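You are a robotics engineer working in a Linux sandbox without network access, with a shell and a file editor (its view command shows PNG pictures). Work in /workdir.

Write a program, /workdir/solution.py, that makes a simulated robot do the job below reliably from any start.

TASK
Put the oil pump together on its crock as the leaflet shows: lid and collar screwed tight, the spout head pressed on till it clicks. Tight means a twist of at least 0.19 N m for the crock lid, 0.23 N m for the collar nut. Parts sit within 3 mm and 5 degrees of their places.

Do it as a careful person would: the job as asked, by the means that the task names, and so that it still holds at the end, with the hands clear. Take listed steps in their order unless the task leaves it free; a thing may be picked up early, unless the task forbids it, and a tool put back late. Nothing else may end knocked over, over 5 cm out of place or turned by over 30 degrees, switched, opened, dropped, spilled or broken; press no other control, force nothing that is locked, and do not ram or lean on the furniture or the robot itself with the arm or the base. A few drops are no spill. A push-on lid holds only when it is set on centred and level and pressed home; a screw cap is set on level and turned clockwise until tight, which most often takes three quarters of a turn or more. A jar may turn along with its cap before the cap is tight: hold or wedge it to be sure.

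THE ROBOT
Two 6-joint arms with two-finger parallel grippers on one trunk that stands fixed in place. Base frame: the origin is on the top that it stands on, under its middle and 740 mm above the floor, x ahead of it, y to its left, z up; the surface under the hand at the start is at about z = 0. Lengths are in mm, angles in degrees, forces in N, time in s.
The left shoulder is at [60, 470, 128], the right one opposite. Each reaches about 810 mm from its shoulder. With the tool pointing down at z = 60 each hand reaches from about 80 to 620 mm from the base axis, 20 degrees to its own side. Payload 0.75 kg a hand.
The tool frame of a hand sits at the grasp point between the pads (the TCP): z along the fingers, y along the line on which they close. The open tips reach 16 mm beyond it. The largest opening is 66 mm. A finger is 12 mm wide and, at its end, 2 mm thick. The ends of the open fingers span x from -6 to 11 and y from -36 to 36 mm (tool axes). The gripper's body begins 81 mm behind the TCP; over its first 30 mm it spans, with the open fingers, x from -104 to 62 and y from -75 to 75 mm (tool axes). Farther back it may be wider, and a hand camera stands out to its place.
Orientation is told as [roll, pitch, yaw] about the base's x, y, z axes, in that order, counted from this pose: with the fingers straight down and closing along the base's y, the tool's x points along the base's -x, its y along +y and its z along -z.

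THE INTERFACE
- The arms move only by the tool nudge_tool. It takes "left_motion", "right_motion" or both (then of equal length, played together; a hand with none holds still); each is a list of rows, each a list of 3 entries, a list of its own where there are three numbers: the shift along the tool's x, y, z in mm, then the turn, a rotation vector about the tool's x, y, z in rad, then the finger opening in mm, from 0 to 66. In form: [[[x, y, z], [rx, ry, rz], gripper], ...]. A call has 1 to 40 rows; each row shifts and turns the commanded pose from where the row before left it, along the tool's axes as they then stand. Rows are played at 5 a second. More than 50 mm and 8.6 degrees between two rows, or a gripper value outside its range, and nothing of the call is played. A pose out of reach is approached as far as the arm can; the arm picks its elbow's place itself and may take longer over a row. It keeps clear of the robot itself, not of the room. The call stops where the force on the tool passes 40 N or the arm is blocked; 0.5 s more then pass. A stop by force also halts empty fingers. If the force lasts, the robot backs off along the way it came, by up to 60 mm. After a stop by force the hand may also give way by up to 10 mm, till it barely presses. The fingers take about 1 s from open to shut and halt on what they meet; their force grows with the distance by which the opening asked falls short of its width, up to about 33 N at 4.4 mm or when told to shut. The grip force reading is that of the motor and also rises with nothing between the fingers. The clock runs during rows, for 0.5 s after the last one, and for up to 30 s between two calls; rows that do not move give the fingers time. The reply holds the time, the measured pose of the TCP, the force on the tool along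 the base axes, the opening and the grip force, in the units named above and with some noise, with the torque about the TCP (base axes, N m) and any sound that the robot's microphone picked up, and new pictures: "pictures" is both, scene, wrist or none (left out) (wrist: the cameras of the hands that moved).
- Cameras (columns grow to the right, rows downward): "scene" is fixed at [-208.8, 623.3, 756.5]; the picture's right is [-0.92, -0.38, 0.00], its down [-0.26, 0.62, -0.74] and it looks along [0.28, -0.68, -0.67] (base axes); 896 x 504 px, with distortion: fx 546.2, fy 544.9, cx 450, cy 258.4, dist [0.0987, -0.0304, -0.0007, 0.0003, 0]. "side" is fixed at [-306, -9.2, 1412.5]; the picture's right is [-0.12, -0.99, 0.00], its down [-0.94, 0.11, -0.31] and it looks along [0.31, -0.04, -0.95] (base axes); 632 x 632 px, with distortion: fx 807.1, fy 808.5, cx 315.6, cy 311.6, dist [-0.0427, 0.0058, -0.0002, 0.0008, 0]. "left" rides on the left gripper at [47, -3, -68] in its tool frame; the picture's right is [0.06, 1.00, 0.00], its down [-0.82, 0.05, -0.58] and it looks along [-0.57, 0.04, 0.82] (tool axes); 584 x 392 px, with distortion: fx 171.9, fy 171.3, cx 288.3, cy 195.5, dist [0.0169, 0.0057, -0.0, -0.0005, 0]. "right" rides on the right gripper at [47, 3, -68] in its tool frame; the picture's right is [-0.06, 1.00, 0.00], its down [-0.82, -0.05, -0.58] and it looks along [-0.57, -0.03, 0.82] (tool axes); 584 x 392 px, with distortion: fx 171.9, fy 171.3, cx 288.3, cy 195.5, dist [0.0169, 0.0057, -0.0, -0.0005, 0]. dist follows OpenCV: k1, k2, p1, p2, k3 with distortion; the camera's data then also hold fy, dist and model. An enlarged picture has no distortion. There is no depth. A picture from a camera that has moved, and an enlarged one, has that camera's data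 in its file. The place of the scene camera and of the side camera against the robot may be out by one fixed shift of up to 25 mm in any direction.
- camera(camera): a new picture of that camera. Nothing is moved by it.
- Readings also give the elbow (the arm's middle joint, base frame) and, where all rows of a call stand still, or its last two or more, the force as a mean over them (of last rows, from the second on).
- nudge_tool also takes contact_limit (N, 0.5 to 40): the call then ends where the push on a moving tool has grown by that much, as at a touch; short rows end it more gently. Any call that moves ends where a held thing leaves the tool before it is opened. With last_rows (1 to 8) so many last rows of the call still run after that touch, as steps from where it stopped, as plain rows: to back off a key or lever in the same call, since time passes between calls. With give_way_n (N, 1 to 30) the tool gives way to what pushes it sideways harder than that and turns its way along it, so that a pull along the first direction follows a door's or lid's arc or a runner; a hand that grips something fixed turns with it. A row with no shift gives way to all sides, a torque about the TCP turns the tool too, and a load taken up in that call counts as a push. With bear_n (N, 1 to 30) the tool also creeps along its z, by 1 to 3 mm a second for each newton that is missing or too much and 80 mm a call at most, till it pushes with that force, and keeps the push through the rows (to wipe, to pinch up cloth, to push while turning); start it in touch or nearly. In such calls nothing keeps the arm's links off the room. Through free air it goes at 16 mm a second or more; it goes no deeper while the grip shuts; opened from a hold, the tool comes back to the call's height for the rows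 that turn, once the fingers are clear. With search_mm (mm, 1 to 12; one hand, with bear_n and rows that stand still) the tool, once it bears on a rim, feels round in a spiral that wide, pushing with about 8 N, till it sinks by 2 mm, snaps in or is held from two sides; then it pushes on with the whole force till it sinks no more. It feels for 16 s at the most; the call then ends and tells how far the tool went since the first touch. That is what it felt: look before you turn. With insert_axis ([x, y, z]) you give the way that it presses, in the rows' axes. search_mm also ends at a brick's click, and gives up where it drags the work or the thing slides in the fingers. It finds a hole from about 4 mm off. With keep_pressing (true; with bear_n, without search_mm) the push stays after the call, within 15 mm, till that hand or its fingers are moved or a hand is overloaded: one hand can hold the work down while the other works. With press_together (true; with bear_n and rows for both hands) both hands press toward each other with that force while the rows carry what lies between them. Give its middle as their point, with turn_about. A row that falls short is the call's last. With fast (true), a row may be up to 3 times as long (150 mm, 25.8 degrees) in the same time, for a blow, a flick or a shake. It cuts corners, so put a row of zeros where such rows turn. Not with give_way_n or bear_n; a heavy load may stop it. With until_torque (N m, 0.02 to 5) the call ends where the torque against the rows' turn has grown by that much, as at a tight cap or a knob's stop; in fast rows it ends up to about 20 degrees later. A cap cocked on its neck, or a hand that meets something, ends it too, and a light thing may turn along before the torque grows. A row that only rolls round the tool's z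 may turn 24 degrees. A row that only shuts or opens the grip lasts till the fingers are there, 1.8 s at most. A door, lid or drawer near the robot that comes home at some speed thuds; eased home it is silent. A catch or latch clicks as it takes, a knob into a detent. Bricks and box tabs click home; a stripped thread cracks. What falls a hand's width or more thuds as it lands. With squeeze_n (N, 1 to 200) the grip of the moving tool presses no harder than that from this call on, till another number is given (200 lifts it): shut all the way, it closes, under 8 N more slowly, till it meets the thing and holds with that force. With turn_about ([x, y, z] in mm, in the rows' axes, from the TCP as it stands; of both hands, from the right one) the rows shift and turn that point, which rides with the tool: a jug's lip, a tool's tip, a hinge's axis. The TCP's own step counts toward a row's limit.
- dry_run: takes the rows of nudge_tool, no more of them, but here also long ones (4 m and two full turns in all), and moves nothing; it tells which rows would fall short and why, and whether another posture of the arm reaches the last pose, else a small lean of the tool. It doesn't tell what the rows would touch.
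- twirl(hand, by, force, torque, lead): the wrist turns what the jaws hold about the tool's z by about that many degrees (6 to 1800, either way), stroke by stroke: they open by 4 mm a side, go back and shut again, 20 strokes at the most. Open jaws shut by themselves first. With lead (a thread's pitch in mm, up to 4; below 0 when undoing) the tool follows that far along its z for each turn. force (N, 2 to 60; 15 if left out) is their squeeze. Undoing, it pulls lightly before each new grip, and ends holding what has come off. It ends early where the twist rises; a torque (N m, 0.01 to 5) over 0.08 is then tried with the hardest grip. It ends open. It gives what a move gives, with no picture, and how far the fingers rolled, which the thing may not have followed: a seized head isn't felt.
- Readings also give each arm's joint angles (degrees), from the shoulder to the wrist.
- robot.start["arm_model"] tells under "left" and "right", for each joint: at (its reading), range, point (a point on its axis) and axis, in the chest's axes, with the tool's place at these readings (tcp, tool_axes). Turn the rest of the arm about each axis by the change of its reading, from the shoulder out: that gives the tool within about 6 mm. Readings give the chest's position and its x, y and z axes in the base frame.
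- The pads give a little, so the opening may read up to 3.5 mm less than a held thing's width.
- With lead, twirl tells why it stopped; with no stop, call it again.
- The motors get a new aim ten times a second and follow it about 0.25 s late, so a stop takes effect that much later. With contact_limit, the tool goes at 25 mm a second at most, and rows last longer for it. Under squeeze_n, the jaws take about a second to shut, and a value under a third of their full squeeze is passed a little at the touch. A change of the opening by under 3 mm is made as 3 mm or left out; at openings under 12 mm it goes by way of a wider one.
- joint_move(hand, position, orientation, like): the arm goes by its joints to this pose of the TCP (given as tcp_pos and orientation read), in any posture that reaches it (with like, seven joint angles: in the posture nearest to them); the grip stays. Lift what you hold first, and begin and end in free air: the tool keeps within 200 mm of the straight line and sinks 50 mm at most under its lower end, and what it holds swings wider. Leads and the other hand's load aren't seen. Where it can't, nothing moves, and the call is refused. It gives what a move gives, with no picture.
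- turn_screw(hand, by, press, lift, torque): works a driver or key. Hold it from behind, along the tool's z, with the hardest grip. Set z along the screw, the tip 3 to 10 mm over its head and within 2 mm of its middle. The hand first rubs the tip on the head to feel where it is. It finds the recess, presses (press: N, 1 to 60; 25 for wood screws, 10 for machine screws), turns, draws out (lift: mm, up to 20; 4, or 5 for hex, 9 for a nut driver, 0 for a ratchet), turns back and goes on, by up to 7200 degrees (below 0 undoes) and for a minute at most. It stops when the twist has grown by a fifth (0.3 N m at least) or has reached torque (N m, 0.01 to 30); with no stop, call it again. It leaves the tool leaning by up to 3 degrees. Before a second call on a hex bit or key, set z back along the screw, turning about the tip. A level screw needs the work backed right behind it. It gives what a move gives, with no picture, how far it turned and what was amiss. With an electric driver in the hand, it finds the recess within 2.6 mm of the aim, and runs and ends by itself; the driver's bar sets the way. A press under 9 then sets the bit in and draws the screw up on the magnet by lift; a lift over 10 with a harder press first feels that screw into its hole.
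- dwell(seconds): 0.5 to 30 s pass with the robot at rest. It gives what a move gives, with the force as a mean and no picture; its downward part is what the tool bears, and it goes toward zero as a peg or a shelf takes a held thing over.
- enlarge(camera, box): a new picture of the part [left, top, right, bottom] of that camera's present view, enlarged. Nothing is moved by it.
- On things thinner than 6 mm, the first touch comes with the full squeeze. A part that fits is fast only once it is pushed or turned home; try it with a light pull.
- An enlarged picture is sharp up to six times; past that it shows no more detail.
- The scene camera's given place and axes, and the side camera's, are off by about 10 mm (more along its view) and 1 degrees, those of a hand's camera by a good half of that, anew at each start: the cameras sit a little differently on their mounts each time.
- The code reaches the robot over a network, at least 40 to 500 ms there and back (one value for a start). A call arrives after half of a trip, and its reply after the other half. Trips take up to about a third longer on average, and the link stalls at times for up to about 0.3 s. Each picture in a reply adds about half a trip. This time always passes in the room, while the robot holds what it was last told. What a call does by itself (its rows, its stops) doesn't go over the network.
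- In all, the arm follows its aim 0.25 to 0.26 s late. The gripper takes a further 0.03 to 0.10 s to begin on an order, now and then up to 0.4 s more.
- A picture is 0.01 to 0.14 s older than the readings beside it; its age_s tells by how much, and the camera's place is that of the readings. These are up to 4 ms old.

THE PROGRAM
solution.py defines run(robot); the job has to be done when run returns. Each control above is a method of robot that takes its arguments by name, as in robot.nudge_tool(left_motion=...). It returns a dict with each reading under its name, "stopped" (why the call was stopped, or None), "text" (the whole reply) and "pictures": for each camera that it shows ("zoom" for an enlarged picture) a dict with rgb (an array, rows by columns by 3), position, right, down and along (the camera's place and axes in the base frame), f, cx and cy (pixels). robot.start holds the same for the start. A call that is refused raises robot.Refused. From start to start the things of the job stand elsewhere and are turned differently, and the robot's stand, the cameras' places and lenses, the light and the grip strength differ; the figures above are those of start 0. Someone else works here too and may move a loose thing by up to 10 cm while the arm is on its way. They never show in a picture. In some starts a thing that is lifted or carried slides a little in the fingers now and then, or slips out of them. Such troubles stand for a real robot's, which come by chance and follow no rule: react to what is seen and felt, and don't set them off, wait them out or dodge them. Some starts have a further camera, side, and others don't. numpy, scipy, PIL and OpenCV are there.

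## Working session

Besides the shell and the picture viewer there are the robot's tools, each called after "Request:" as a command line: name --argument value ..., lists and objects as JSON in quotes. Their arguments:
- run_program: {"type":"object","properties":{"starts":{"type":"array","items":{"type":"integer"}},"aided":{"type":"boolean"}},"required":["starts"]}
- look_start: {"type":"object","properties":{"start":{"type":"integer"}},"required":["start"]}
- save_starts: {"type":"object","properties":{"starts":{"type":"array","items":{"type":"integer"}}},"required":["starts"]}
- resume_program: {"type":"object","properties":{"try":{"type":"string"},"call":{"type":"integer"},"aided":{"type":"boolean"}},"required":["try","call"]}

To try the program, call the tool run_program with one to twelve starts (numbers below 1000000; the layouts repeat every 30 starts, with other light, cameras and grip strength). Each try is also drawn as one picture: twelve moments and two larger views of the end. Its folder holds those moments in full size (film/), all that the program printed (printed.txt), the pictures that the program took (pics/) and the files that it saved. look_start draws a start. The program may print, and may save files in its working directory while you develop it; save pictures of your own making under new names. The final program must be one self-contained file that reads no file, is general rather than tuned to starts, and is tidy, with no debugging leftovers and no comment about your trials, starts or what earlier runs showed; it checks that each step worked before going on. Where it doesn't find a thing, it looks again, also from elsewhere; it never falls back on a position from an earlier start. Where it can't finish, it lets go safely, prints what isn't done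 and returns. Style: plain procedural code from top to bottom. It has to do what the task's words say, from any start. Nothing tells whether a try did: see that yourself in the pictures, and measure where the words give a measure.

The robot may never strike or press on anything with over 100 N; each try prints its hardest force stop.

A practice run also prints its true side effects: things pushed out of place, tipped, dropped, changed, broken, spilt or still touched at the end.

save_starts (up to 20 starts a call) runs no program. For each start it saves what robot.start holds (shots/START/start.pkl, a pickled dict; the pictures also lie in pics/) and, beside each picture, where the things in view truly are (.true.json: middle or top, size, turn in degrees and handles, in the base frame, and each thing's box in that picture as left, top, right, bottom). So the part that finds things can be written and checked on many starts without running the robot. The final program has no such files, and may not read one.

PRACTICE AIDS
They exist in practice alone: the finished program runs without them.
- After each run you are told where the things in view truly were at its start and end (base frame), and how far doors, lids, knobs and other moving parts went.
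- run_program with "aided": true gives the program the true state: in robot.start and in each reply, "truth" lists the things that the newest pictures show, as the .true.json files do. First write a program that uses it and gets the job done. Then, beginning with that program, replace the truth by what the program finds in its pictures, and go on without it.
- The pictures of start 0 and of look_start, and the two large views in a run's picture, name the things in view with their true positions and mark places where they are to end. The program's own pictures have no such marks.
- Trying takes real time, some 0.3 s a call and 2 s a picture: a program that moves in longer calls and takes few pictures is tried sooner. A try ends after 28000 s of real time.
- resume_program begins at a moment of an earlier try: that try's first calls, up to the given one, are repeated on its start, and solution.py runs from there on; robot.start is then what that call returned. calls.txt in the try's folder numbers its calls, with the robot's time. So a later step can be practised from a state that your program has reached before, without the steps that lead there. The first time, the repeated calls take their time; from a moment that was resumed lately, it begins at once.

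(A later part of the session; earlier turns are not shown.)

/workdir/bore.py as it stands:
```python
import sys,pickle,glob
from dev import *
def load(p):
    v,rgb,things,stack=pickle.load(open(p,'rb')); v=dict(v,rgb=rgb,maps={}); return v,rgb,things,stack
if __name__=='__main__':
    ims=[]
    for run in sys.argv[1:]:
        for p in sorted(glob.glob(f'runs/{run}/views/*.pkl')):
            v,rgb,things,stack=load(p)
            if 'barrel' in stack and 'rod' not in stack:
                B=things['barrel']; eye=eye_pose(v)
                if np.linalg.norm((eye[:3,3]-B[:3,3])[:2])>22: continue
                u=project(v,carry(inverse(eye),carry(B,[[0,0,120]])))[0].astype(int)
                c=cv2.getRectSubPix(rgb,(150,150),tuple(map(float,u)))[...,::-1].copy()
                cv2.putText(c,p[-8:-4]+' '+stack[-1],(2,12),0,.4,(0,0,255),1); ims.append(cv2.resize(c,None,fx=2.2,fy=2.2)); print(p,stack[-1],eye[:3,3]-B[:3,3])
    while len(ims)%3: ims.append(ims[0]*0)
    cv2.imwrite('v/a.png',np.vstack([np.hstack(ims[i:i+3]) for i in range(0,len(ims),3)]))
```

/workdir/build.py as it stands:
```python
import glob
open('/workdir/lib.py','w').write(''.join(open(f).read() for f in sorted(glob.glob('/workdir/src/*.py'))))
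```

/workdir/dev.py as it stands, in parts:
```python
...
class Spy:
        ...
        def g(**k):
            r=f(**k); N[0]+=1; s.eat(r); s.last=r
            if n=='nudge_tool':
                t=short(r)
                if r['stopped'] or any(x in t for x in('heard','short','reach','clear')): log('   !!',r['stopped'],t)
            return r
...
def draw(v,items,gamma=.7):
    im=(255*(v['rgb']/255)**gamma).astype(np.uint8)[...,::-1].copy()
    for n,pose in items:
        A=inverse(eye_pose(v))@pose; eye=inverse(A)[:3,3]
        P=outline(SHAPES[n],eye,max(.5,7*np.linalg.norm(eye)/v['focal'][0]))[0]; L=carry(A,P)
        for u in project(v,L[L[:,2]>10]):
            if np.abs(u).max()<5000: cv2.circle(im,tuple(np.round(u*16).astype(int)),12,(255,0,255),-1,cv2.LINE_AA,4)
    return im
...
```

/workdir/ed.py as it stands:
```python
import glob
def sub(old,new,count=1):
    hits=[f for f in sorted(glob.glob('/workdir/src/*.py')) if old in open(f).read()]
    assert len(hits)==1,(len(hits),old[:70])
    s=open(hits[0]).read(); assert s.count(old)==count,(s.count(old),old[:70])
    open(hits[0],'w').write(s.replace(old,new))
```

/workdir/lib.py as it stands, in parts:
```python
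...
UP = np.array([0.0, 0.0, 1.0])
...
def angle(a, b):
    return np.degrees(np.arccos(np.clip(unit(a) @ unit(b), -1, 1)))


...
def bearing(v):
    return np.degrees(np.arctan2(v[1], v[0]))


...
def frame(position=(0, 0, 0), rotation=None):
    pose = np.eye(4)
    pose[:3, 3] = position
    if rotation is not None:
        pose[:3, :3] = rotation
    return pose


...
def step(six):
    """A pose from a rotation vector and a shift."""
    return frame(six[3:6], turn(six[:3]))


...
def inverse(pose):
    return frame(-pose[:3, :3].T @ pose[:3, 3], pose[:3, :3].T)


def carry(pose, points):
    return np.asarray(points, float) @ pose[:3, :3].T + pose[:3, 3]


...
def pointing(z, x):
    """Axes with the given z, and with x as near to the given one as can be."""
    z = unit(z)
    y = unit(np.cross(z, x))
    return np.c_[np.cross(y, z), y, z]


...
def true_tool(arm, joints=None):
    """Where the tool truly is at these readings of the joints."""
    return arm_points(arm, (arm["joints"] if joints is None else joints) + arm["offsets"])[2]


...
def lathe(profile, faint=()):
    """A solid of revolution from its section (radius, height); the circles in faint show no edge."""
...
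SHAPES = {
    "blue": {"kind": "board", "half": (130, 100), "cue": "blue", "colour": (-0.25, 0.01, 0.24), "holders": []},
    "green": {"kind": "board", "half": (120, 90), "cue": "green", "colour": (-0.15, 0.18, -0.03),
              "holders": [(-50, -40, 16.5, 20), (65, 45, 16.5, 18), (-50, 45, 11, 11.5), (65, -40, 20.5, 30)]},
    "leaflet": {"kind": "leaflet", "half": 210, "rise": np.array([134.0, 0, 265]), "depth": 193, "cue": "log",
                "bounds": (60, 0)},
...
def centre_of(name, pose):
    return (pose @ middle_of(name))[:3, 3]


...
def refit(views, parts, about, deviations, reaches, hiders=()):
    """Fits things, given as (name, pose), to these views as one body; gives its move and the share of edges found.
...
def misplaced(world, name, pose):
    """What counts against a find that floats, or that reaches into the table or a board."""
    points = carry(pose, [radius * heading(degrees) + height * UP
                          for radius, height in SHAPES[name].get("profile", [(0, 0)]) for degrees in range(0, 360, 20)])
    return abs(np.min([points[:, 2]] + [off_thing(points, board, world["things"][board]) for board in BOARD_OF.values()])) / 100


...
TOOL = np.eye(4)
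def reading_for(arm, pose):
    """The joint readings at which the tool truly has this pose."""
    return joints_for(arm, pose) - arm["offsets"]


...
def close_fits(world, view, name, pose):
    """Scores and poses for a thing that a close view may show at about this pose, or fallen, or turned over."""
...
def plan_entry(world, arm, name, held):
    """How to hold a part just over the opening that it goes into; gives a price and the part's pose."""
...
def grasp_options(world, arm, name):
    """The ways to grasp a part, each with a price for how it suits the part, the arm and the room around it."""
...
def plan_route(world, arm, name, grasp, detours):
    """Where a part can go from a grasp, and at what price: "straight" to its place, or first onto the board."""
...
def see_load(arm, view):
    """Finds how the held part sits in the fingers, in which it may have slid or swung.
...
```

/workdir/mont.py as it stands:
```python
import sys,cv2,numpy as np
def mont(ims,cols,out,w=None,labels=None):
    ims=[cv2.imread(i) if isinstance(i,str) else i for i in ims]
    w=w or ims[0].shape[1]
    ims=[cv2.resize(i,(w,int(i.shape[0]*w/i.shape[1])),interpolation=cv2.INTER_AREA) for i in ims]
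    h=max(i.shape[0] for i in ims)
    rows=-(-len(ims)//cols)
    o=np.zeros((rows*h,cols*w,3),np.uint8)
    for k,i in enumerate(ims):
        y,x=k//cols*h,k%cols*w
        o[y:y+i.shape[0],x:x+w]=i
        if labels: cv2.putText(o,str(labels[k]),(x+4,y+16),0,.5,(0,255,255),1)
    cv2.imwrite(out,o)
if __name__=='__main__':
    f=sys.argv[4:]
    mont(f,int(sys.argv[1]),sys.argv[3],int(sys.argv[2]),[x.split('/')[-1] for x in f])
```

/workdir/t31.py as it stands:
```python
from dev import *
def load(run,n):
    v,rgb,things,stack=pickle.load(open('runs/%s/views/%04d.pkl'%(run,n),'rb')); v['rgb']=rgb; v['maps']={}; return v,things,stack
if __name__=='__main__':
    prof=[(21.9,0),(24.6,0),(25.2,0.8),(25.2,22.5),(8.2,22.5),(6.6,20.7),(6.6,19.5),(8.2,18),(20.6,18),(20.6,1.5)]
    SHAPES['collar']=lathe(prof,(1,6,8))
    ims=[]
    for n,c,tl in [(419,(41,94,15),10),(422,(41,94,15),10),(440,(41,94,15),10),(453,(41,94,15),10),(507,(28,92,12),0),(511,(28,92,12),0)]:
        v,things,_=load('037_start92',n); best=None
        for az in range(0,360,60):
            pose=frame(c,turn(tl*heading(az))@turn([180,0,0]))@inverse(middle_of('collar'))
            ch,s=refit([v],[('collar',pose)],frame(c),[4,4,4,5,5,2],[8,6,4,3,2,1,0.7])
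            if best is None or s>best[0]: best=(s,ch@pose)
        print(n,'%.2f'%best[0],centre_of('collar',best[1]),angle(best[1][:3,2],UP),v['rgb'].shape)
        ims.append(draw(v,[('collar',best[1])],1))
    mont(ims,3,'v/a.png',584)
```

View /workdir/v/a.png

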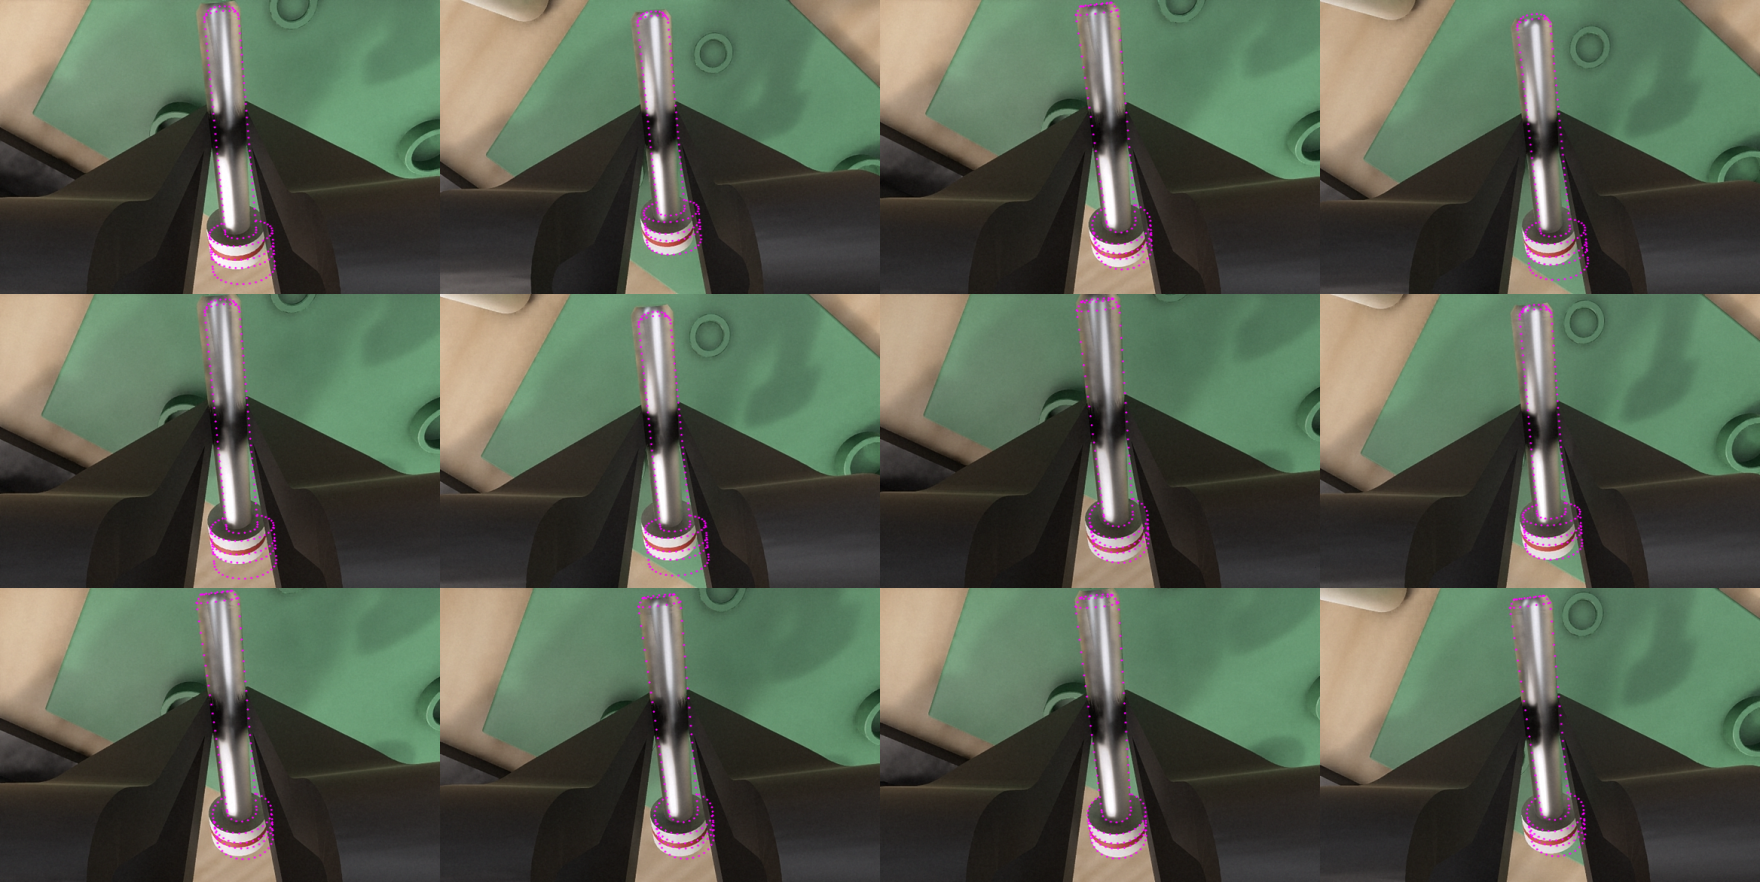

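```bash
cd /workdir; cat > t34.py <<'E'
from dev import *
from t31 import load
import glob,re,copy
SHAPES['A']=lathe([(0,0),(12,0),(12,6),(12,9),(12,14),(6,14),(6,93),(4.5,95),(0,95)])
SHAPES['B']=lathe([(0,0),(12,0),(12,6),(12,9),(12,14),(6,14),(6,15.9),(0,15.9)],(6,))
SHAPES['C']=dict(SHAPES['A'])
ims=[]
for run in sys.argv[1:]:
    ns=sorted({int(m) for m in re.findall(r'\[(\d+)\]   fit rod ',open(f'runs/{run}/trace.txt').read())})
    for n in ns:
        v,things,_=load(run,n); L=v['arm']['load']
        if not L or L['name']!='rod': continue
        out=[]; a=v['arm']; tool=true_tool(a,v['joints']); g=L['grasped']
        about=frame(carry(g,L['height']*UP),pointing(g[:3,2],np.cross([0,1,.01],g[:3,2])))
        for S,reaches,dev,ab in (('A',[2,1,.5],[1,4,2,2,.5,2],TOOL),('B',[6,4,3,2,1,.5],[1,4,0.01,0.5,.5,2],about),('B',[3,2,1,.5],[1,4,0.01,0.5,.5,2],about)):
            c,s=refit([v],[(S,tool@g)],tool@ab,dev,reaches); p=c@tool@g; h=inverse(tool)@p
            out.append('%.2f tilt %5.1f dturn %4.1f dfoot %s'%(s,angle(p[:3,2],UP),angle(g[:3,2],h[:3,2]),(h-g)[:3,3]))
        print(run,n,'lean %.0f'%angle(g[:3,2],-UP),' | '.join(out),flush=True)
        ims.append(draw(v,[('A',p)],1))
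mont(ims[::max(1,len(ims)//12)][:12],4,'v/a.png',440)
E
timeout 550 python t34.py 038_start120 038_start121 038_start123 038_start133 038_start138 038_start131
```

```text
038_start120 315 lean 96 0.55 tilt  91.7 dturn  3.1 dfoot [-0.   0.3  1.1] | 0.61 tilt  92.9 dturn  1.9 dfoot [-0.3  0.4  1. ] | 0.61 tilt  92.9 dturn  1.9 dfoot [-0.4  0.3  1.1]
038_start120 322 lean 96 0.57 tilt  87.2 dturn  2.3 dfoot [1.2 0.2 0.2] | 0.63 tilt  87.7 dturn  1.8 dfoot [-0.5  0.3  1.2] | 0.62 tilt  87.7 dturn  1.8 dfoot [-0.4  0.3  1.1]
038_start120 377 lean 96 0.63 tilt  92.5 dturn  2.4 dfoot [0.1 0.7 0.4] | 0.66 tilt  93.5 dturn  1.4 dfoot [-0.4  0.7  0.5] | 0.66 tilt  93.5 dturn  1.5 dfoot [-0.4  0.7  0.5]
038_start120 384 lean 96 0.61 tilt  93.6 dturn  1.3 dfoot [ 1.7  0.4 -0.5] | 0.63 tilt  93.8 dturn  1.1 dfoot [-0.   0.6  0.3] | 0.63 tilt  93.9 dturn  1.1 dfoot [-0.1  0.6  0.3]
038_start120 432 lean 96 0.47 tilt  92.4 dturn  2.5 dfoot [0.9 0.3 1.6] | 0.62 tilt  94.4 dturn  0.5 dfoot [ 4.3  0.4 -0.4] | 0.62 tilt  94.4 dturn  0.6 dfoot [ 4.4  0.4 -0.4]
038_start120 439 lean 96 0.38 tilt  70.7 dturn 10.2 dfoot [-0.1  0.1  2.5] | 0.55 tilt  80.3 dturn  0.7 dfoot [2.1 0.5 0.7] | 0.55 tilt  80.2 dturn  0.7 dfoot [1.9 0.5 0.9]
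038_start120 495 lean 96 0.55 tilt  92.4 dturn  1.8 dfoot [ 0.4 -0.4 -0.3] | 0.60 tilt  93.3 dturn  0.8 dfoot [-0.4 -0.4 -0.1] | 0.60 tilt  93.3 dturn  0.9 dfoot [-0.3 -0.3 -0.1]
038_start120 502 lean 96 0.53 tilt  85.7 dturn  2.2 dfoot [-0.7 -0.2  0.4] | 0.60 tilt  87.1 dturn  0.9 dfoot [-0.3 -0.4 -0.1] | 0.61 tilt  87.1 dturn  1.0 dfoot [-0.2 -0.4 -0.2]
038_start121 278 lean 84 0.73 tilt  94.8 dturn  1.0 dfoot [ 1.5 -0.1  0.4] | 0.64 tilt  94.4 dturn  1.7 dfoot [-0.3 -0.6  2. ] | 0.63 tilt  94.4 dturn  1.6 dfoot [-0.2 -0.6  2. ]
038_start121 309 lean 84 0.74 tilt  83.7 dturn  1.1 dfoot [ 1.4 -0.2  0.7] | 0.67 tilt  83.8 dturn  1.3 dfoot [ 0.5 -0.5  1.5] | 0.64 tilt  83.6 dturn  1.6 dfoot [ 0.4 -0.6  1.6]
038_start121 361 lean 96 0.66 tilt  95.2 dturn  1.1 dfoot [ 1.5 -0.2  0.3] | 0.71 tilt  94.3 dturn  2.0 dfoot [-2.  -0.9  2.6] | 0.71 tilt  94.3 dturn  2.0 dfoot [-2.  -0.9  2.6]
038_start121 368 lean 96 0.68 tilt  95.4 dturn  1.4 dfoot [ 1.7 -0.   0.3] | 0.72 tilt  94.9 dturn  2.0 dfoot [-1.9 -0.8  2.7] | 0.71 tilt  95.0 dturn  2.0 dfoot [-1.8 -0.8  2.6]
038_start121 411 lean 96 0.67 tilt  94.9 dturn  1.1 dfoot [ 1.9 -0.1  0.2] | 0.71 tilt  94.0 dturn  2.1 dfoot [-1.5 -0.8  2.6] | 0.70 tilt  93.9 dturn  2.1 dfoot [-1.6 -0.9  2.6]
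038_start121 418 lean 96 0.69 tilt  95.4 dturn  1.4 dfoot [ 2.  -0.1  0.3] | 0.70 tilt  94.8 dturn  2.0 dfoot [-1.5 -0.8  2.6] | 0.70 tilt  94.8 dturn  2.0 dfoot [-1.8 -0.9  2.7]
038_start123 329 lean 96 0.57 tilt  93.2 dturn  2.5 dfoot [ 0.7 -0.1  1. ] | 0.60 tilt  92.8 dturn  2.8 dfoot [-1.7 -0.4  2.8] | 0.57 tilt  93.0 dturn  2.7 dfoot [-1.6 -0.3  2.7]
038_start123 336 lean 96 0.41 tilt  90.6 dturn  1.4 dfoot [ 0.9  1.8 -0.1] | 0.57 tilt  88.4 dturn  2.6 dfoot [-1.5 -0.5  2.7] | 0.57 tilt  88.4 dturn  2.5 dfoot [-1.5 -0.5  2.6]
038_start123 400 lean 108 0.35 tilt  96.5 dturn  3.5 dfoot [-1.2 -0.3 -0. ] | 0.41 tilt  79.4 dturn 14.0 dfoot [-16.8  -4.1  14.4] | 0.41 tilt  79.6 dturn 13.8 dfoot [-16.4  -4.1  14.1]
038_start123 407 lean 108 0.45 tilt  83.0 dturn  3.6 dfoot [ 1.3 -1.  -1.1] | 0.38 tilt  74.2 dturn  6.1 dfoot [-8.7 -2.3  5.2] | 0.49 tilt  81.2 dturn  1.2 dfoot [ 1.8 -0.7 -0.8]
038_start123 457 lean 109 0.36 tilt  95.7 dturn  1.0 dfoot [-1.7  0.   1.3] | 0.38 tilt  80.6 dturn 15.0 dfoot [-17.7  -3.4  15.4] | 0.44 tilt  94.5 dturn  1.0 dfoot [-0.9 -0.2  1.3]
038_start123 464 lean 109 0.43 tilt  84.8 dturn  2.0 dfoot [-1.1 -0.7  0.8] | 0.44 tilt  91.6 dturn  7.9 dfoot [ 8.9  1.3 -8.3] | 0.53 tilt  84.2 dturn  0.5 dfoot [ 1.3 -0.1 -0.2]
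038_start133 598 lean 96 0.62 tilt  94.6 dturn  0.4 dfoot [ 0.3 -0.   0.1] | 0.65 tilt  92.9 dturn  2.0 dfoot [-1.5 -0.3  1.9] | 0.65 tilt  92.9 dturn  2.0 dfoot [-1.5 -0.3  1.9]
038_start133 605 lean 96 0.60 tilt  74.4 dturn  0.4 dfoot [ 1.5  0.2 -0.8] | 0.63 tilt  72.9 dturn  1.6 dfoot [-1.3 -0.3  1.7] | 0.63 tilt  72.9 dturn  1.6 dfoot [-1.3 -0.3  1.6]
038_start133 654 lean 96 0.65 tilt  96.1 dturn  0.8 dfoot [0.8 0.3 0.4] | 0.65 tilt  92.9 dturn  2.7 dfoot [-1.5 -0.1  3.1] | 0.65 tilt  92.8 dturn  2.7 dfoot [-1.5 -0.1  3.1]
038_start133 661 lean 96 0.62 tilt  77.1 dturn  1.5 dfoot [1.1 0.3 0.9] | 0.65 tilt  75.9 dturn  2.7 dfoot [-1.4 -0.2  3.1] | 0.65 tilt  75.7 dturn  2.8 dfoot [-1.3 -0.2  3. ]
038_start133 708 lean 96 0.62 tilt  93.7 dturn  1.2 dfoot [ 0.1 -0.5  0.7] | 0.63 tilt  92.8 dturn  2.2 dfoot [-1.2 -0.7  1.9] | 0.63 tilt  92.6 dturn  2.3 dfoot [-1.1 -0.7  1.8]
038_start133 715 lean 96 0.59 tilt  76.3 dturn  1.8 dfoot [ 1.  -0.4  0.3] | 0.61 tilt  75.9 dturn  2.3 dfoot [-1.1 -0.8  1.9] | 0.62 tilt  75.9 dturn  2.3 dfoot [-1.  -0.8  1.8]
038_start133 764 lean 96 0.62 tilt  94.0 dturn  1.0 dfoot [ 0.4 -0.5  0.9] | 0.66 tilt  93.0 dturn  2.1 dfoot [-0.9 -0.7  2.1] | 0.66 tilt  93.0 dturn  2.1 dfoot [-0.9 -0.7  2.1]
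038_start133 771 lean 96 0.58 tilt  75.3 dturn  1.9 dfoot [ 1.4 -0.1  0.5] | 0.56 tilt  75.1 dturn  2.2 dfoot [-0.8 -0.6  2.2] | 0.57 tilt  75.0 dturn  2.3 dfoot [-0.6 -0.6  2.1]
038_start133 826 lean 96 0.62 tilt  96.1 dturn  1.1 dfoot [ 1.1  0.1 -0.6] | 0.67 tilt  92.7 dturn  2.3 dfoot [-1.5 -0.3  2.3] | 0.67 tilt  92.7 dturn  2.4 dfoot [-1.4 -0.3  2.3]
038_start133 833 lean 96 0.65 tilt  92.1 dturn  0.3 dfoot [ 1.5  0.  -0.5] | 0.67 tilt  89.5 dturn  2.4 dfoot [-1.5 -0.5  2.4] | 0.67 tilt  89.5 dturn  2.4 dfoot [-1.5 -0.5  2.4]
038_start133 879 lean 96 0.63 tilt  93.8 dturn  1.4 dfoot [-0.3  0.5  0.7] | 0.65 tilt  92.7 dturn  2.2 dfoot [-1.6  0.2  2. ] | 0.65 tilt  92.8 dturn  2.1 dfoot [-1.8  0.2  2.1]
038_start133 886 lean 96 0.62 tilt  77.8 dturn  0.9 dfoot [ 1.7  0.6 -0.9] | 0.61 tilt  76.2 dturn  2.1 dfoot [-1.3  0.1  1.8] | 0.63 tilt  76.2 dturn  2.0 dfoot [-1.4  0.1  1.8]
038_start138 344 lean 96 0.62 tilt  89.2 dturn  2.1 dfoot [ 0.6 -0.1  1.1] | 0.56 tilt  88.5 dturn  2.8 dfoot [-1.7 -0.1  2.8] | 0.56 tilt  88.5 dturn  2.8 dfoot [-1.6 -0.1  2.7]
038_start138 351 lean 96 0.53 tilt  78.7 dturn  0.5 dfoot [0.6 0.3 0.4] | 0.54 tilt  75.7 dturn  2.7 dfoot [-1.6 -0.   2.9] | 0.55 tilt  75.8 dturn  2.6 dfoot [-1.7 -0.   2.9]
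038_start138 399 lean 96 0.65 tilt  89.0 dturn  2.4 dfoot [0.3 0.2 1.2] | 0.58 tilt  88.6 dturn  2.8 dfoot [-2.2  0.1  3.1] | 0.58 tilt  88.4 dturn  3.0 dfoot [-2.   0.1  3. ]
038_start138 406 lean 96 0.63 tilt  88.7 dturn  1.0 dfoot [0.3 0.2 0.2] | 0.60 tilt  84.8 dturn  3.0 dfoot [-1.9  0.1  3.1] | 0.60 tilt  85.1 dturn  2.8 dfoot [-2.2  0.1  3.2]
038_start138 474 lean 96 0.62 tilt  92.3 dturn  1.1 dfoot [0.  0.1 0.1] | 0.60 tilt  88.5 dturn  2.7 dfoot [-2.   0.   2.7] | 0.59 tilt  88.6 dturn  2.6 dfoot [-2.2  0.1  2.8]
038_start138 481 lean 96 0.62 tilt  88.4 dturn  0.9 dfoot [0.  0.3 0.2] | 0.59 tilt  84.9 dturn  2.7 dfoot [-2.   0.1  2.8] | 0.59 tilt  84.9 dturn  2.7 dfoot [-2.1  0.1  2.9]
038_start138 529 lean 96 0.65 tilt  92.2 dturn  1.0 dfoot [0.1 0.2 0.4] | 0.61 tilt  88.4 dturn  2.9 dfoot [-2.   0.   3.1] | 0.61 tilt  88.6 dturn  2.7 dfoot [-2.3  0.1  3.2]
038_start138 536 lean 96 0.62 tilt  88.8 dturn  1.0 dfoot [0.2 0.1 0.4] | 0.60 tilt  85.1 dturn  2.8 dfoot [-2.1 -0.1  3.1] | 0.60 tilt  85.0 dturn  2.9 dfoot [-1.8 -0.   3. ]
038_start131 392 lean 84 0.74 tilt  94.4 dturn  0.7 dfoot [ 0.7 -0.1 -0.2] | 0.76 tilt  93.5 dturn  1.7 dfoot [-1.9 -0.4  2. ] | 0.76 tilt  93.4 dturn  1.7 dfoot [-1.9 -0.4  2. ]
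038_start131 399 lean 84 0.74 tilt  94.0 dturn  0.9 dfoot [ 0.8 -0.1 -0.1] | 0.76 tilt  93.2 dturn  1.7 dfoot [-2.1 -0.5  2.3] | 0.76 tilt  93.2 dturn  1.7 dfoot [-2.1 -0.5  2.3]
038_start131 443 lean 84 0.24 tilt  96.6 dturn  1.7 dfoot [-3.5  1.1  4.7] | 0.26 tilt  83.7 dturn 11.5 dfoot [-6.   1.4 16.5] | 0.24 tilt  89.0 dturn  6.4 dfoot [-2.6  2.3  9.1]
```

View /workdir/v/a.png

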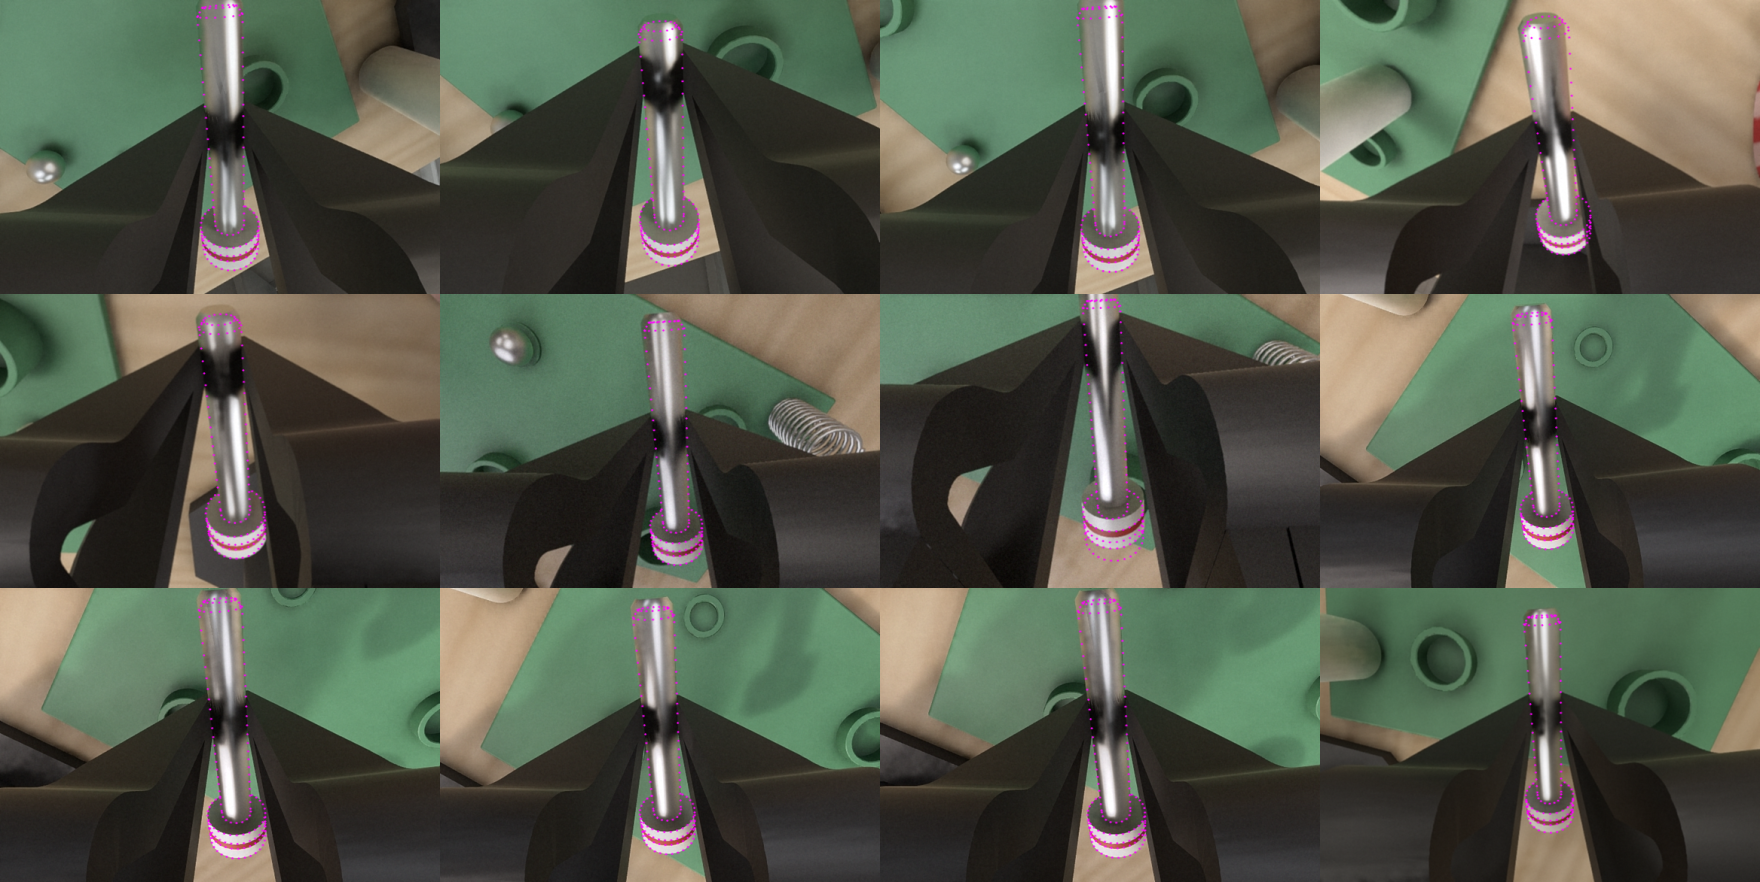

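```bash
cd /workdir; python - <<'E'
from ed import sub
sub('''    for swing, slide in [(0, 0)] + [(swing, slide) for swing in (-20, -10, 0, 10, 20) for slide in (0, 7) if swing or slide]:
        pose = tool @ frame(8 * UP) @ step([0, swing, 0, 0, 0, slide - 8]) @ held
        change, support = refit([view], [(shape, pose)], tool @ about, deviations, [6, 4, 3, 2, 1, 0.5])
        fits.append((support - 0.05 * bool(fits), change @ pose))
        if fits[0][0] > 0.6:
            break
''','''    for swing, slide in [(0, 0)] + [(swing, slide) for swing in (0, -20, -10, 10, 20) for slide in (0, 7)]:
        pose = tool @ frame(8 * UP) @ step([0, swing, 0, 0, 0, slide - 8]) @ held
        reaches = [2, 1, 0.5] if len(fits) == 1 else [6, 4, 3, 2, 1, 0.5]
        change, support = refit([view], [(shape, pose)], tool @ about, deviations, reaches)
        fits.append((support - 0.05 * bool(swing or slide), change @ pose))
        if max(fit[0] for fit in fits[:2]) > 0.6:
            break
''')
E
python build.py; cat > t35.py <<'E'
from dev import *
from t31 import load
import glob,re,copy
OLD=SHAPES['rod']; NEW=lathe([(0,0),(12,0),(12,6),(12,9),(12,14),(6,14),(6,93),(4.5,95),(0,95)])
ims=[]
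for run in sys.argv[1:]:
    ns=sorted({int(m) for m in re.findall(r'\[(\d+)\]   fit rod ',open(f'runs/{run}/trace.txt').read())})
    w=pickle.load(open(sorted(glob.glob(f'runs/{run}/w_rod*.pkl'))[0],'rb'))[0]
    for n in ns:
        v,things,stack=load(run,n); L=v['arm']['load']; out=[]; ps=[]
        if L and L['name']=='rod':
          for S in (OLD,NEW):
            SHAPES['rod']=S; a=v['arm']; a['load']=copy.deepcopy(L); sc=[]
            old=lib.refit
            def rf(*x,**k):
                r=old(*x,**k); sc.append(r[1]); return r
            lib.refit=rf; lib.see_load(a,v); lib.refit=old
            p=true_tool(a,v['joints'])@a['load']['held']; ps.append(p)
            out.append('held %.2f n%2d tilt %4.1f'%(max(sc),len(sc),angle(p[:3,2],UP)))
        elif not L and 'rod' in things and things['rod'][2,3]<50:
          for S in (OLD,NEW):
            SHAPES['rod']=S; s,p=max(close_fits(dict(w,things=things),v,'rod',things['rod']),key=lambda f:f[0]); ps.append(p); out.append('cup %.2f'%s)
        else: continue
        print(run,n,' | '.join(out),(ps[1]-ps[0])[:3,3],flush=True)
        ims.append(draw(v,[('rod',p)],1))
mont(ims[:12],4,'v/a.png',440)
E
timeout 550 python t35.py $(ls runs | grep ^037_)
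```

```text
037_start104 319 cup 1.02 | cup 1.06 [ 0.   0.1 -0.2]
037_start104 322 cup 1.03 | cup 1.06 [ 0.1  0.3 -0.2]
037_start104 341 held 0.63 n 1 tilt  1.1 | held 0.67 n 1 tilt  1.0 [ 0.7  0.1 -0.5]
037_start104 350 held 0.56 n11 tilt  1.2 | held 0.65 n 1 tilt  0.9 [ 1.1  0.2 -0.3]
037_start109 327 cup 1.06 | cup 1.11 [ 0.1  0.2 -0.3]
037_start109 330 cup 1.09 | cup 1.10 [ 0.  0. -0.]
037_start109 349 held 0.58 n11 tilt  1.4 | held 0.77 n 1 tilt  1.2 [ 0.9  0.3 -0.5]
037_start109 360 held 0.55 n11 tilt  1.3 | held 0.73 n 1 tilt  1.1 [ 1.3  0.5 -0.6]
037_start74 339 cup 1.05 | cup 1.04 [ 0.2  0.4 -0.3]
037_start74 342 cup 1.08 | cup 1.07 [ 0.1  0.1 -0.1]
037_start74 361 held 0.58 n11 tilt  1.4 | held 0.70 n 1 tilt  1.0 [ 1.4  0.2 -0.1]
037_start74 370 held 0.52 n11 tilt  1.2 | held 0.67 n 1 tilt  1.1 [ 1.6  0.4 -1.3]
037_start75 323 cup 1.09 | cup 1.11 [-0.  -0.  -0.1]
037_start75 326 cup 1.06 | cup 1.07 [ 0.1  0.3 -0.3]
037_start75 347 held 0.61 n 1 tilt  0.6 | held 0.73 n 1 tilt  0.6 [-0.3  0.8 -0.4]
037_start75 355 held 0.52 n11 tilt  1.2 | held 0.69 n 1 tilt  0.9 [-0.4  1.1 -0.8]
037_start76 335 cup 1.05 | cup 1.06 [ 0.  -0.  -0.1]
037_start76 338 cup 1.04 | cup 1.03 [ 0.   0.1 -0.1]
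037_start76 357 held 0.65 n 1 tilt  1.0 | held 0.74 n 1 tilt  0.9 [-0.3  0.5 -0.4]
037_start76 366 held 0.56 n11 tilt  2.1 | held 0.71 n 1 tilt  1.5 [-0.4  1.1 -0.2]Traceback (most recent call last):
  File "/workdir/t35.py", line 8, in <module>
    w=pickle.load(open(sorted(glob.glob(f'runs/{run}/w_rod*.pkl'))[0],'rb'))[0]
                       ~~~~~~~~~~~~~~~~~~~~~~~~~~~~~~~~~~~~~~~~~~~^^^
IndexError: list index out of range
```

View /workdir/v/a.png

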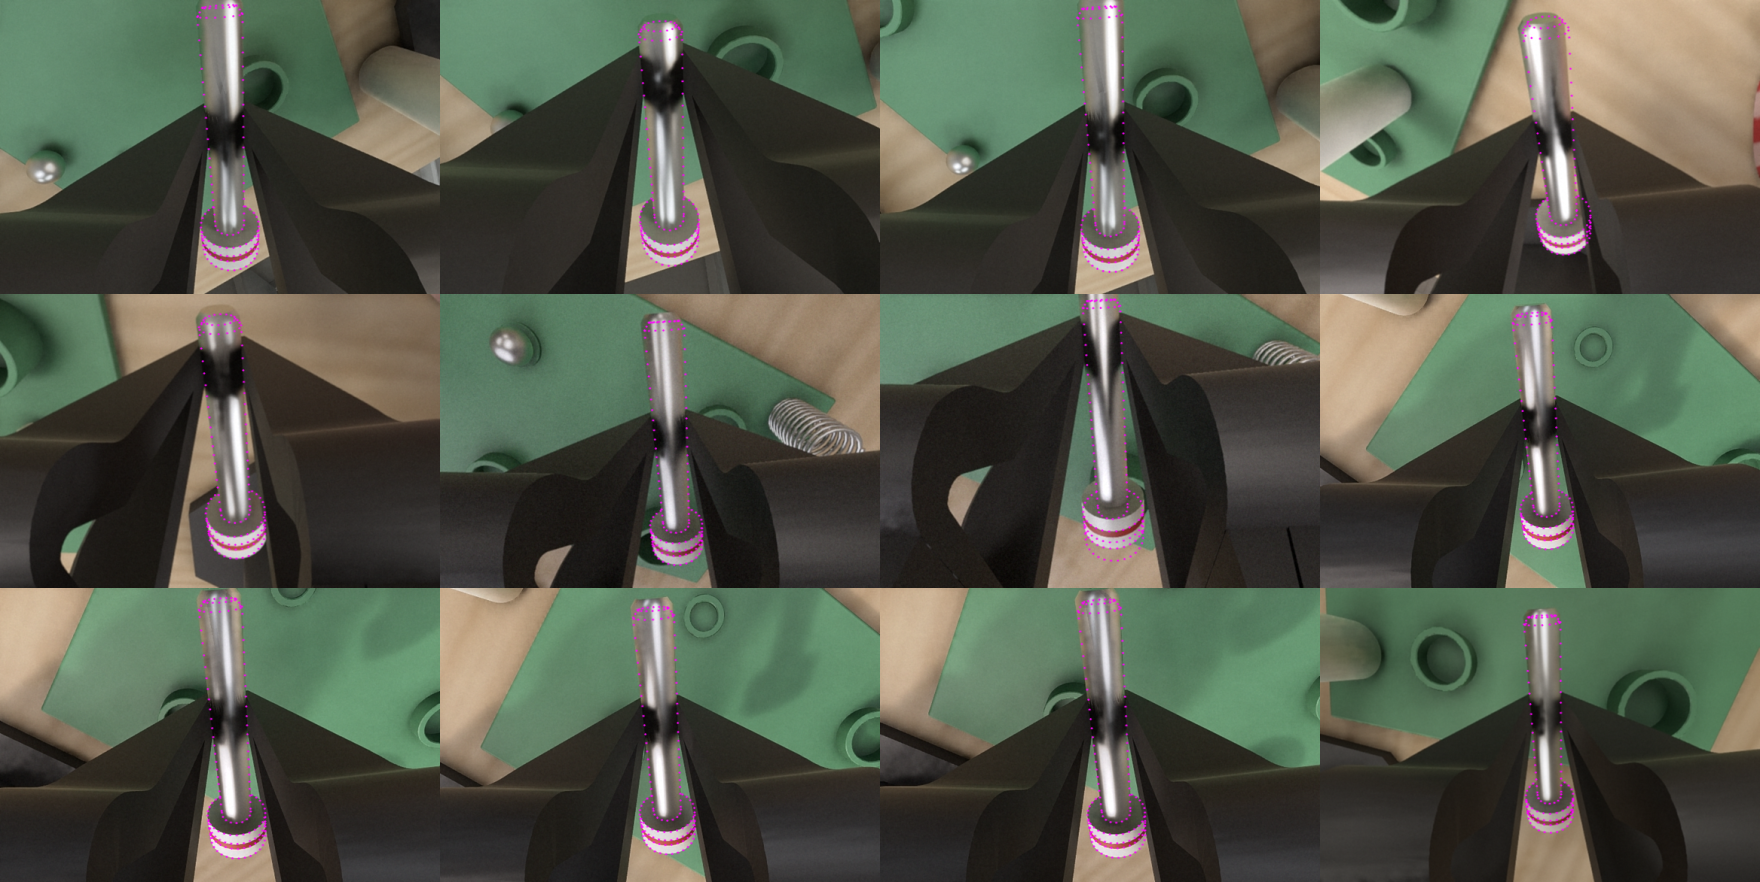

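```bash
cd /workdir; timeout 550 python t35.py 037_start74 037_start75 037_start78; grep -h "caught" runs/03[5-7]_*/printed.txt | sort | uniq -c
```

```text
037_start74 339 cup 1.05 | cup 1.04 [ 0.2  0.4 -0.3]
037_start74 342 cup 1.08 | cup 1.07 [ 0.1  0.1 -0.1]
037_start74 361 held 0.58 n11 tilt  1.4 | held 0.70 n 1 tilt  1.0 [ 1.4  0.2 -0.1]
037_start74 370 held 0.52 n11 tilt  1.2 | held 0.67 n 1 tilt  1.1 [ 1.6  0.4 -1.3]
037_start75 323 cup 1.09 | cup 1.11 [-0.  -0.  -0.1]
037_start75 326 cup 1.06 | cup 1.07 [ 0.1  0.3 -0.3]
037_start75 347 held 0.61 n 1 tilt  0.6 | held 0.73 n 1 tilt  0.6 [-0.3  0.8 -0.4]
037_start75 355 held 0.52 n11 tilt  1.2 | held 0.69 n 1 tilt  0.9 [-0.4  1.1 -0.8]
037_start78 324 cup 1.03 | cup 1.07 [ 0.1  0.1 -0.1]
037_start78 327 cup 1.02 | cup 1.02 [0.  0.  0.1]
037_start78 347 held 0.63 n 1 tilt  1.5 | held 0.74 n 1 tilt  1.5 [ 0.4  0.2 -0.4]
037_start78 355 held 0.58 n11 tilt  1.3 | held 0.69 n 1 tilt  1.0 [ 1.1  0.6 -0.8]
      1 The collar caught on its way in; aiming again.
      1 The lid caught on its way in; aiming again.
      1 The spout caught on its way in; aiming again.
```

View /workdir/v/a.png

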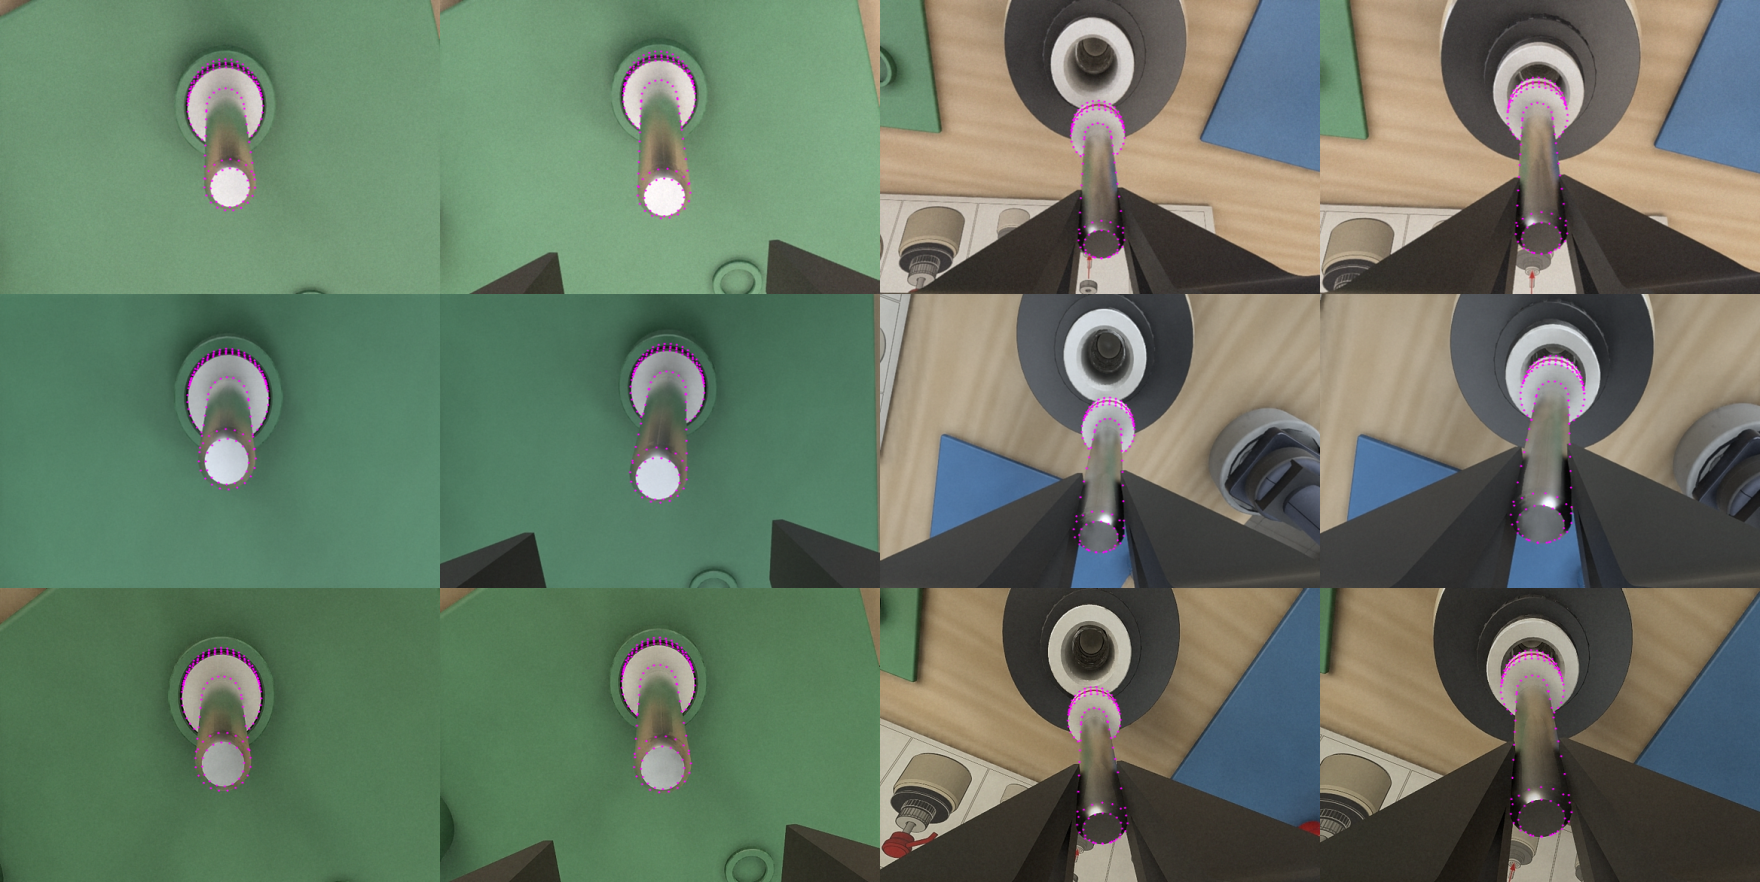

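```bash
cd /workdir; python - <<'E'
from ed import sub
sub('''lathe([(0, 0), (12, 0), (12, 14), (6, 14), (6, 92), (4.5, 95), (0, 95)], (1,)),''','''lathe([(0, 0), (12, 0), (12, 6), (12, 9), (12, 14), (6, 14), (6, 92), (4.5, 95), (0, 95)]),''')
E
python build.py; for s in 122 127; do awk '/===== rod/{c++} c==1' runs/038_start$s/trace.txt | grep -v "(fit)\|  fit" | head -30 | cut -c1-220; done; cat t23.py
```

```text
[275] ===== rod
[281]   score rod 3 0.52 [ 118.1 -290.2    8. ] tilt 0 sunk 8.0
[281]   score rod 3 0.36 [  96.7 -374.2    0. ] tilt 0 sunk 0.0
[281]   score rod 3 0.79 [ 166.1 -262.8   28. ] tilt 99 sunk 1.0
[281]   score rod 3 0.47 [ 143.8 -274.    27.3] tilt 101 sunk 3.7
[283]   score rod 1 0.84 [ 166.3 -261.5   28.2] tilt 101 sunk 3.2
[283]   score rod 1 0.79 [ 164.7 -262.6   35.8] tilt 103 sunk 1.4
[283]   score rod 1 0.84 [ 166.4 -261.4   27.8] tilt 101 sunk 3.5
[283]   score rod 1 0.80 [ 165.1 -262.3   34.6] tilt 101 sunk 2.4
[283]   score rod 1 0.74 [ 173.5 -261.7   32.6] tilt 103 sunk 1.4
[283]   score rod 1 0.73 [ 173.5 -261.5   32.5] tilt 102 sunk 1.0
[283]   score rod 1 0.61 [  69.3 -270.7   16. ] tilt 84 sunk 4.0
[283]   score rod 1 0.66 [  70.4 -271.5   32.7] tilt 92 sunk 12.3
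[283] plan rod right NONE
[284] plan rod left NONE
[284]   EXC Mishap('there is no room to grasp the rod')
[284]   truth rod [117.0, -265.0, 17.0] yaw 96.0 tilt 94 [1.0, 34.0] {}
[284] KEPT w_rod_284
[557] ===== rod
[563]   score rod 3 0.51 [ 271.3 -210.7    8. ] tilt 0 sunk 0.0
[563]   score rod 3 0.47 [ 112.2 -292.6    8. ] tilt 0 sunk 8.0
[563]   score rod 3 0.74 [ 178.  -314.3   30.3] tilt 103 sunk 3.9
[563]   score rod 3 0.54 [  91.3 -251.4   15.6] tilt 90 sunk 4.5
[565]   score rod 1 1.08 [ 178.9 -312.8   20.1] tilt 95 sunk 2.0
[565]   score rod 1 1.07 [ 178.6 -312.9   21.7] tilt 95 sunk 0.0
[565]   score rod 1 1.08 [ 179.  -312.8   20. ] tilt 95 sunk 2.0
[565]   score rod 1 1.07 [ 178.6 -312.9   21.8] tilt 95 sunk 0.1
[565]   score rod 1 0.94 [ 185.4 -317.8   21.7] tilt 97 sunk 3.1
[565]   score rod 1 0.93 [ 184.9 -317.9   24.3] tilt 96 sunk 0.1
[565]   score rod 1 0.75 [ 104.2 -257.     8.5] tilt 81 sunk 11.4
[565]   score rod 1 0.72 [ 106.1 -258.7   10.5] tilt 85 sunk 9.4
[565] plan rod right NONE
[566] plan rod left NONE
[566]   EXC Mishap('there is no room to grasp the rod')
[566]   truth rod [145.0, -283.0, 17.0] yaw 49.0 tilt 94 [-3.0, 37.0] {}
[566] KEPT w_rod_566
from bore import *
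import glob
lib.can_reach=lambda *a:True
for f in sys.argv[1:]:
    w,T,scene,n=pickle.load(open(f,'rb')); name=f.split('_')[-2]; w['tried']=[]; w.setdefault('clicked',False)
    if name not in w['things']: continue
    arm=arm_for(w,name,w['last seen'][name]); s=f[5:-4]
    for a in (arm,w['arms'][OTHER[arm['name']]]):
        o=plan_grasp(w,a,name,0)
        if 'tool' not in o: s+=' | NONE'; continue
        gb=min(off_thing(carry(backed(o['tool'],b),BODY),k,p).min() for k,p in w['things'].items() for b in (0,55))
        gf=min(off_thing(carry(backed(o['tool'],b),finger_points(o['opening'])),k,p).min() for k,p in w['things'].items() for b in (0,25))
        s+=' | %s %.1f %s lean %.0f tilt %.0f h%s gaps %.1f %.1f'%(a['name'],o['price'],o['route'],angle(o['held'][:3,2],-UP),angle(o['tool'][:3,2],-UP),o['height'],gb,gf)
        if o['price']<35: break
    print(s,flush=True)
```

```bash
cd /workdir; cat > t36.py <<'E'
from dev import *
from t31 import load
lib.can_reach=lambda *a:True
ims=[]
for run,n,f in [('038_start122',283,'w_rod_284'),('038_start127',565,'w_rod_566')]:
    w,T,scene,_=pickle.load(open(f'runs/{run}/{f}.pkl','rb')); w['tried']=[]
    v,things,_=load(run,n)
    s,p=max(close_fits(w,v,'rod',w['things']['rod']),key=lambda f:f[0]-misplaced(w,'rod',f[1])); w['things']['rod']=p
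    print(run,'%.2f'%s,centre_of('rod',p),angle(p[:3,2],UP),bearing(p[:3,2]),'crock',w['things']['crock'][:3,3])
    ims.append(draw(v,[('rod',p)],1))
    for h,a in w['arms'].items():
        o=grasp_options(w,a,'rod'); print(h,len(o))
        for x in o[:6]:
            print('   %.1f'%x['price'],x['height'],'lean %.0f tilt %.0f'%(angle(x['held'][:3,2],-UP),angle(x['tool'][:3,2],-UP)),reading_for(a,x['tool']),'entry %.0f'%plan_entry(w,a,'rod',x['held'])[0],plan_route(w,a,'rod',x,0))
mont(ims,2,'v/a.png',800)
E
python t36.py
```

```text
038_start122 0.78 [ 118.9 -265.8   21.6] 100.50449381263341 -175.34053084759563 crock [192.3 -19.9   1.5]
left 0
right 0
038_start127 1.08 [ 140.5 -284.9   17.5] 94.33466778921756 143.82499792905108 crock [188.1 -23.6   0.2]
left 0
right 0
```

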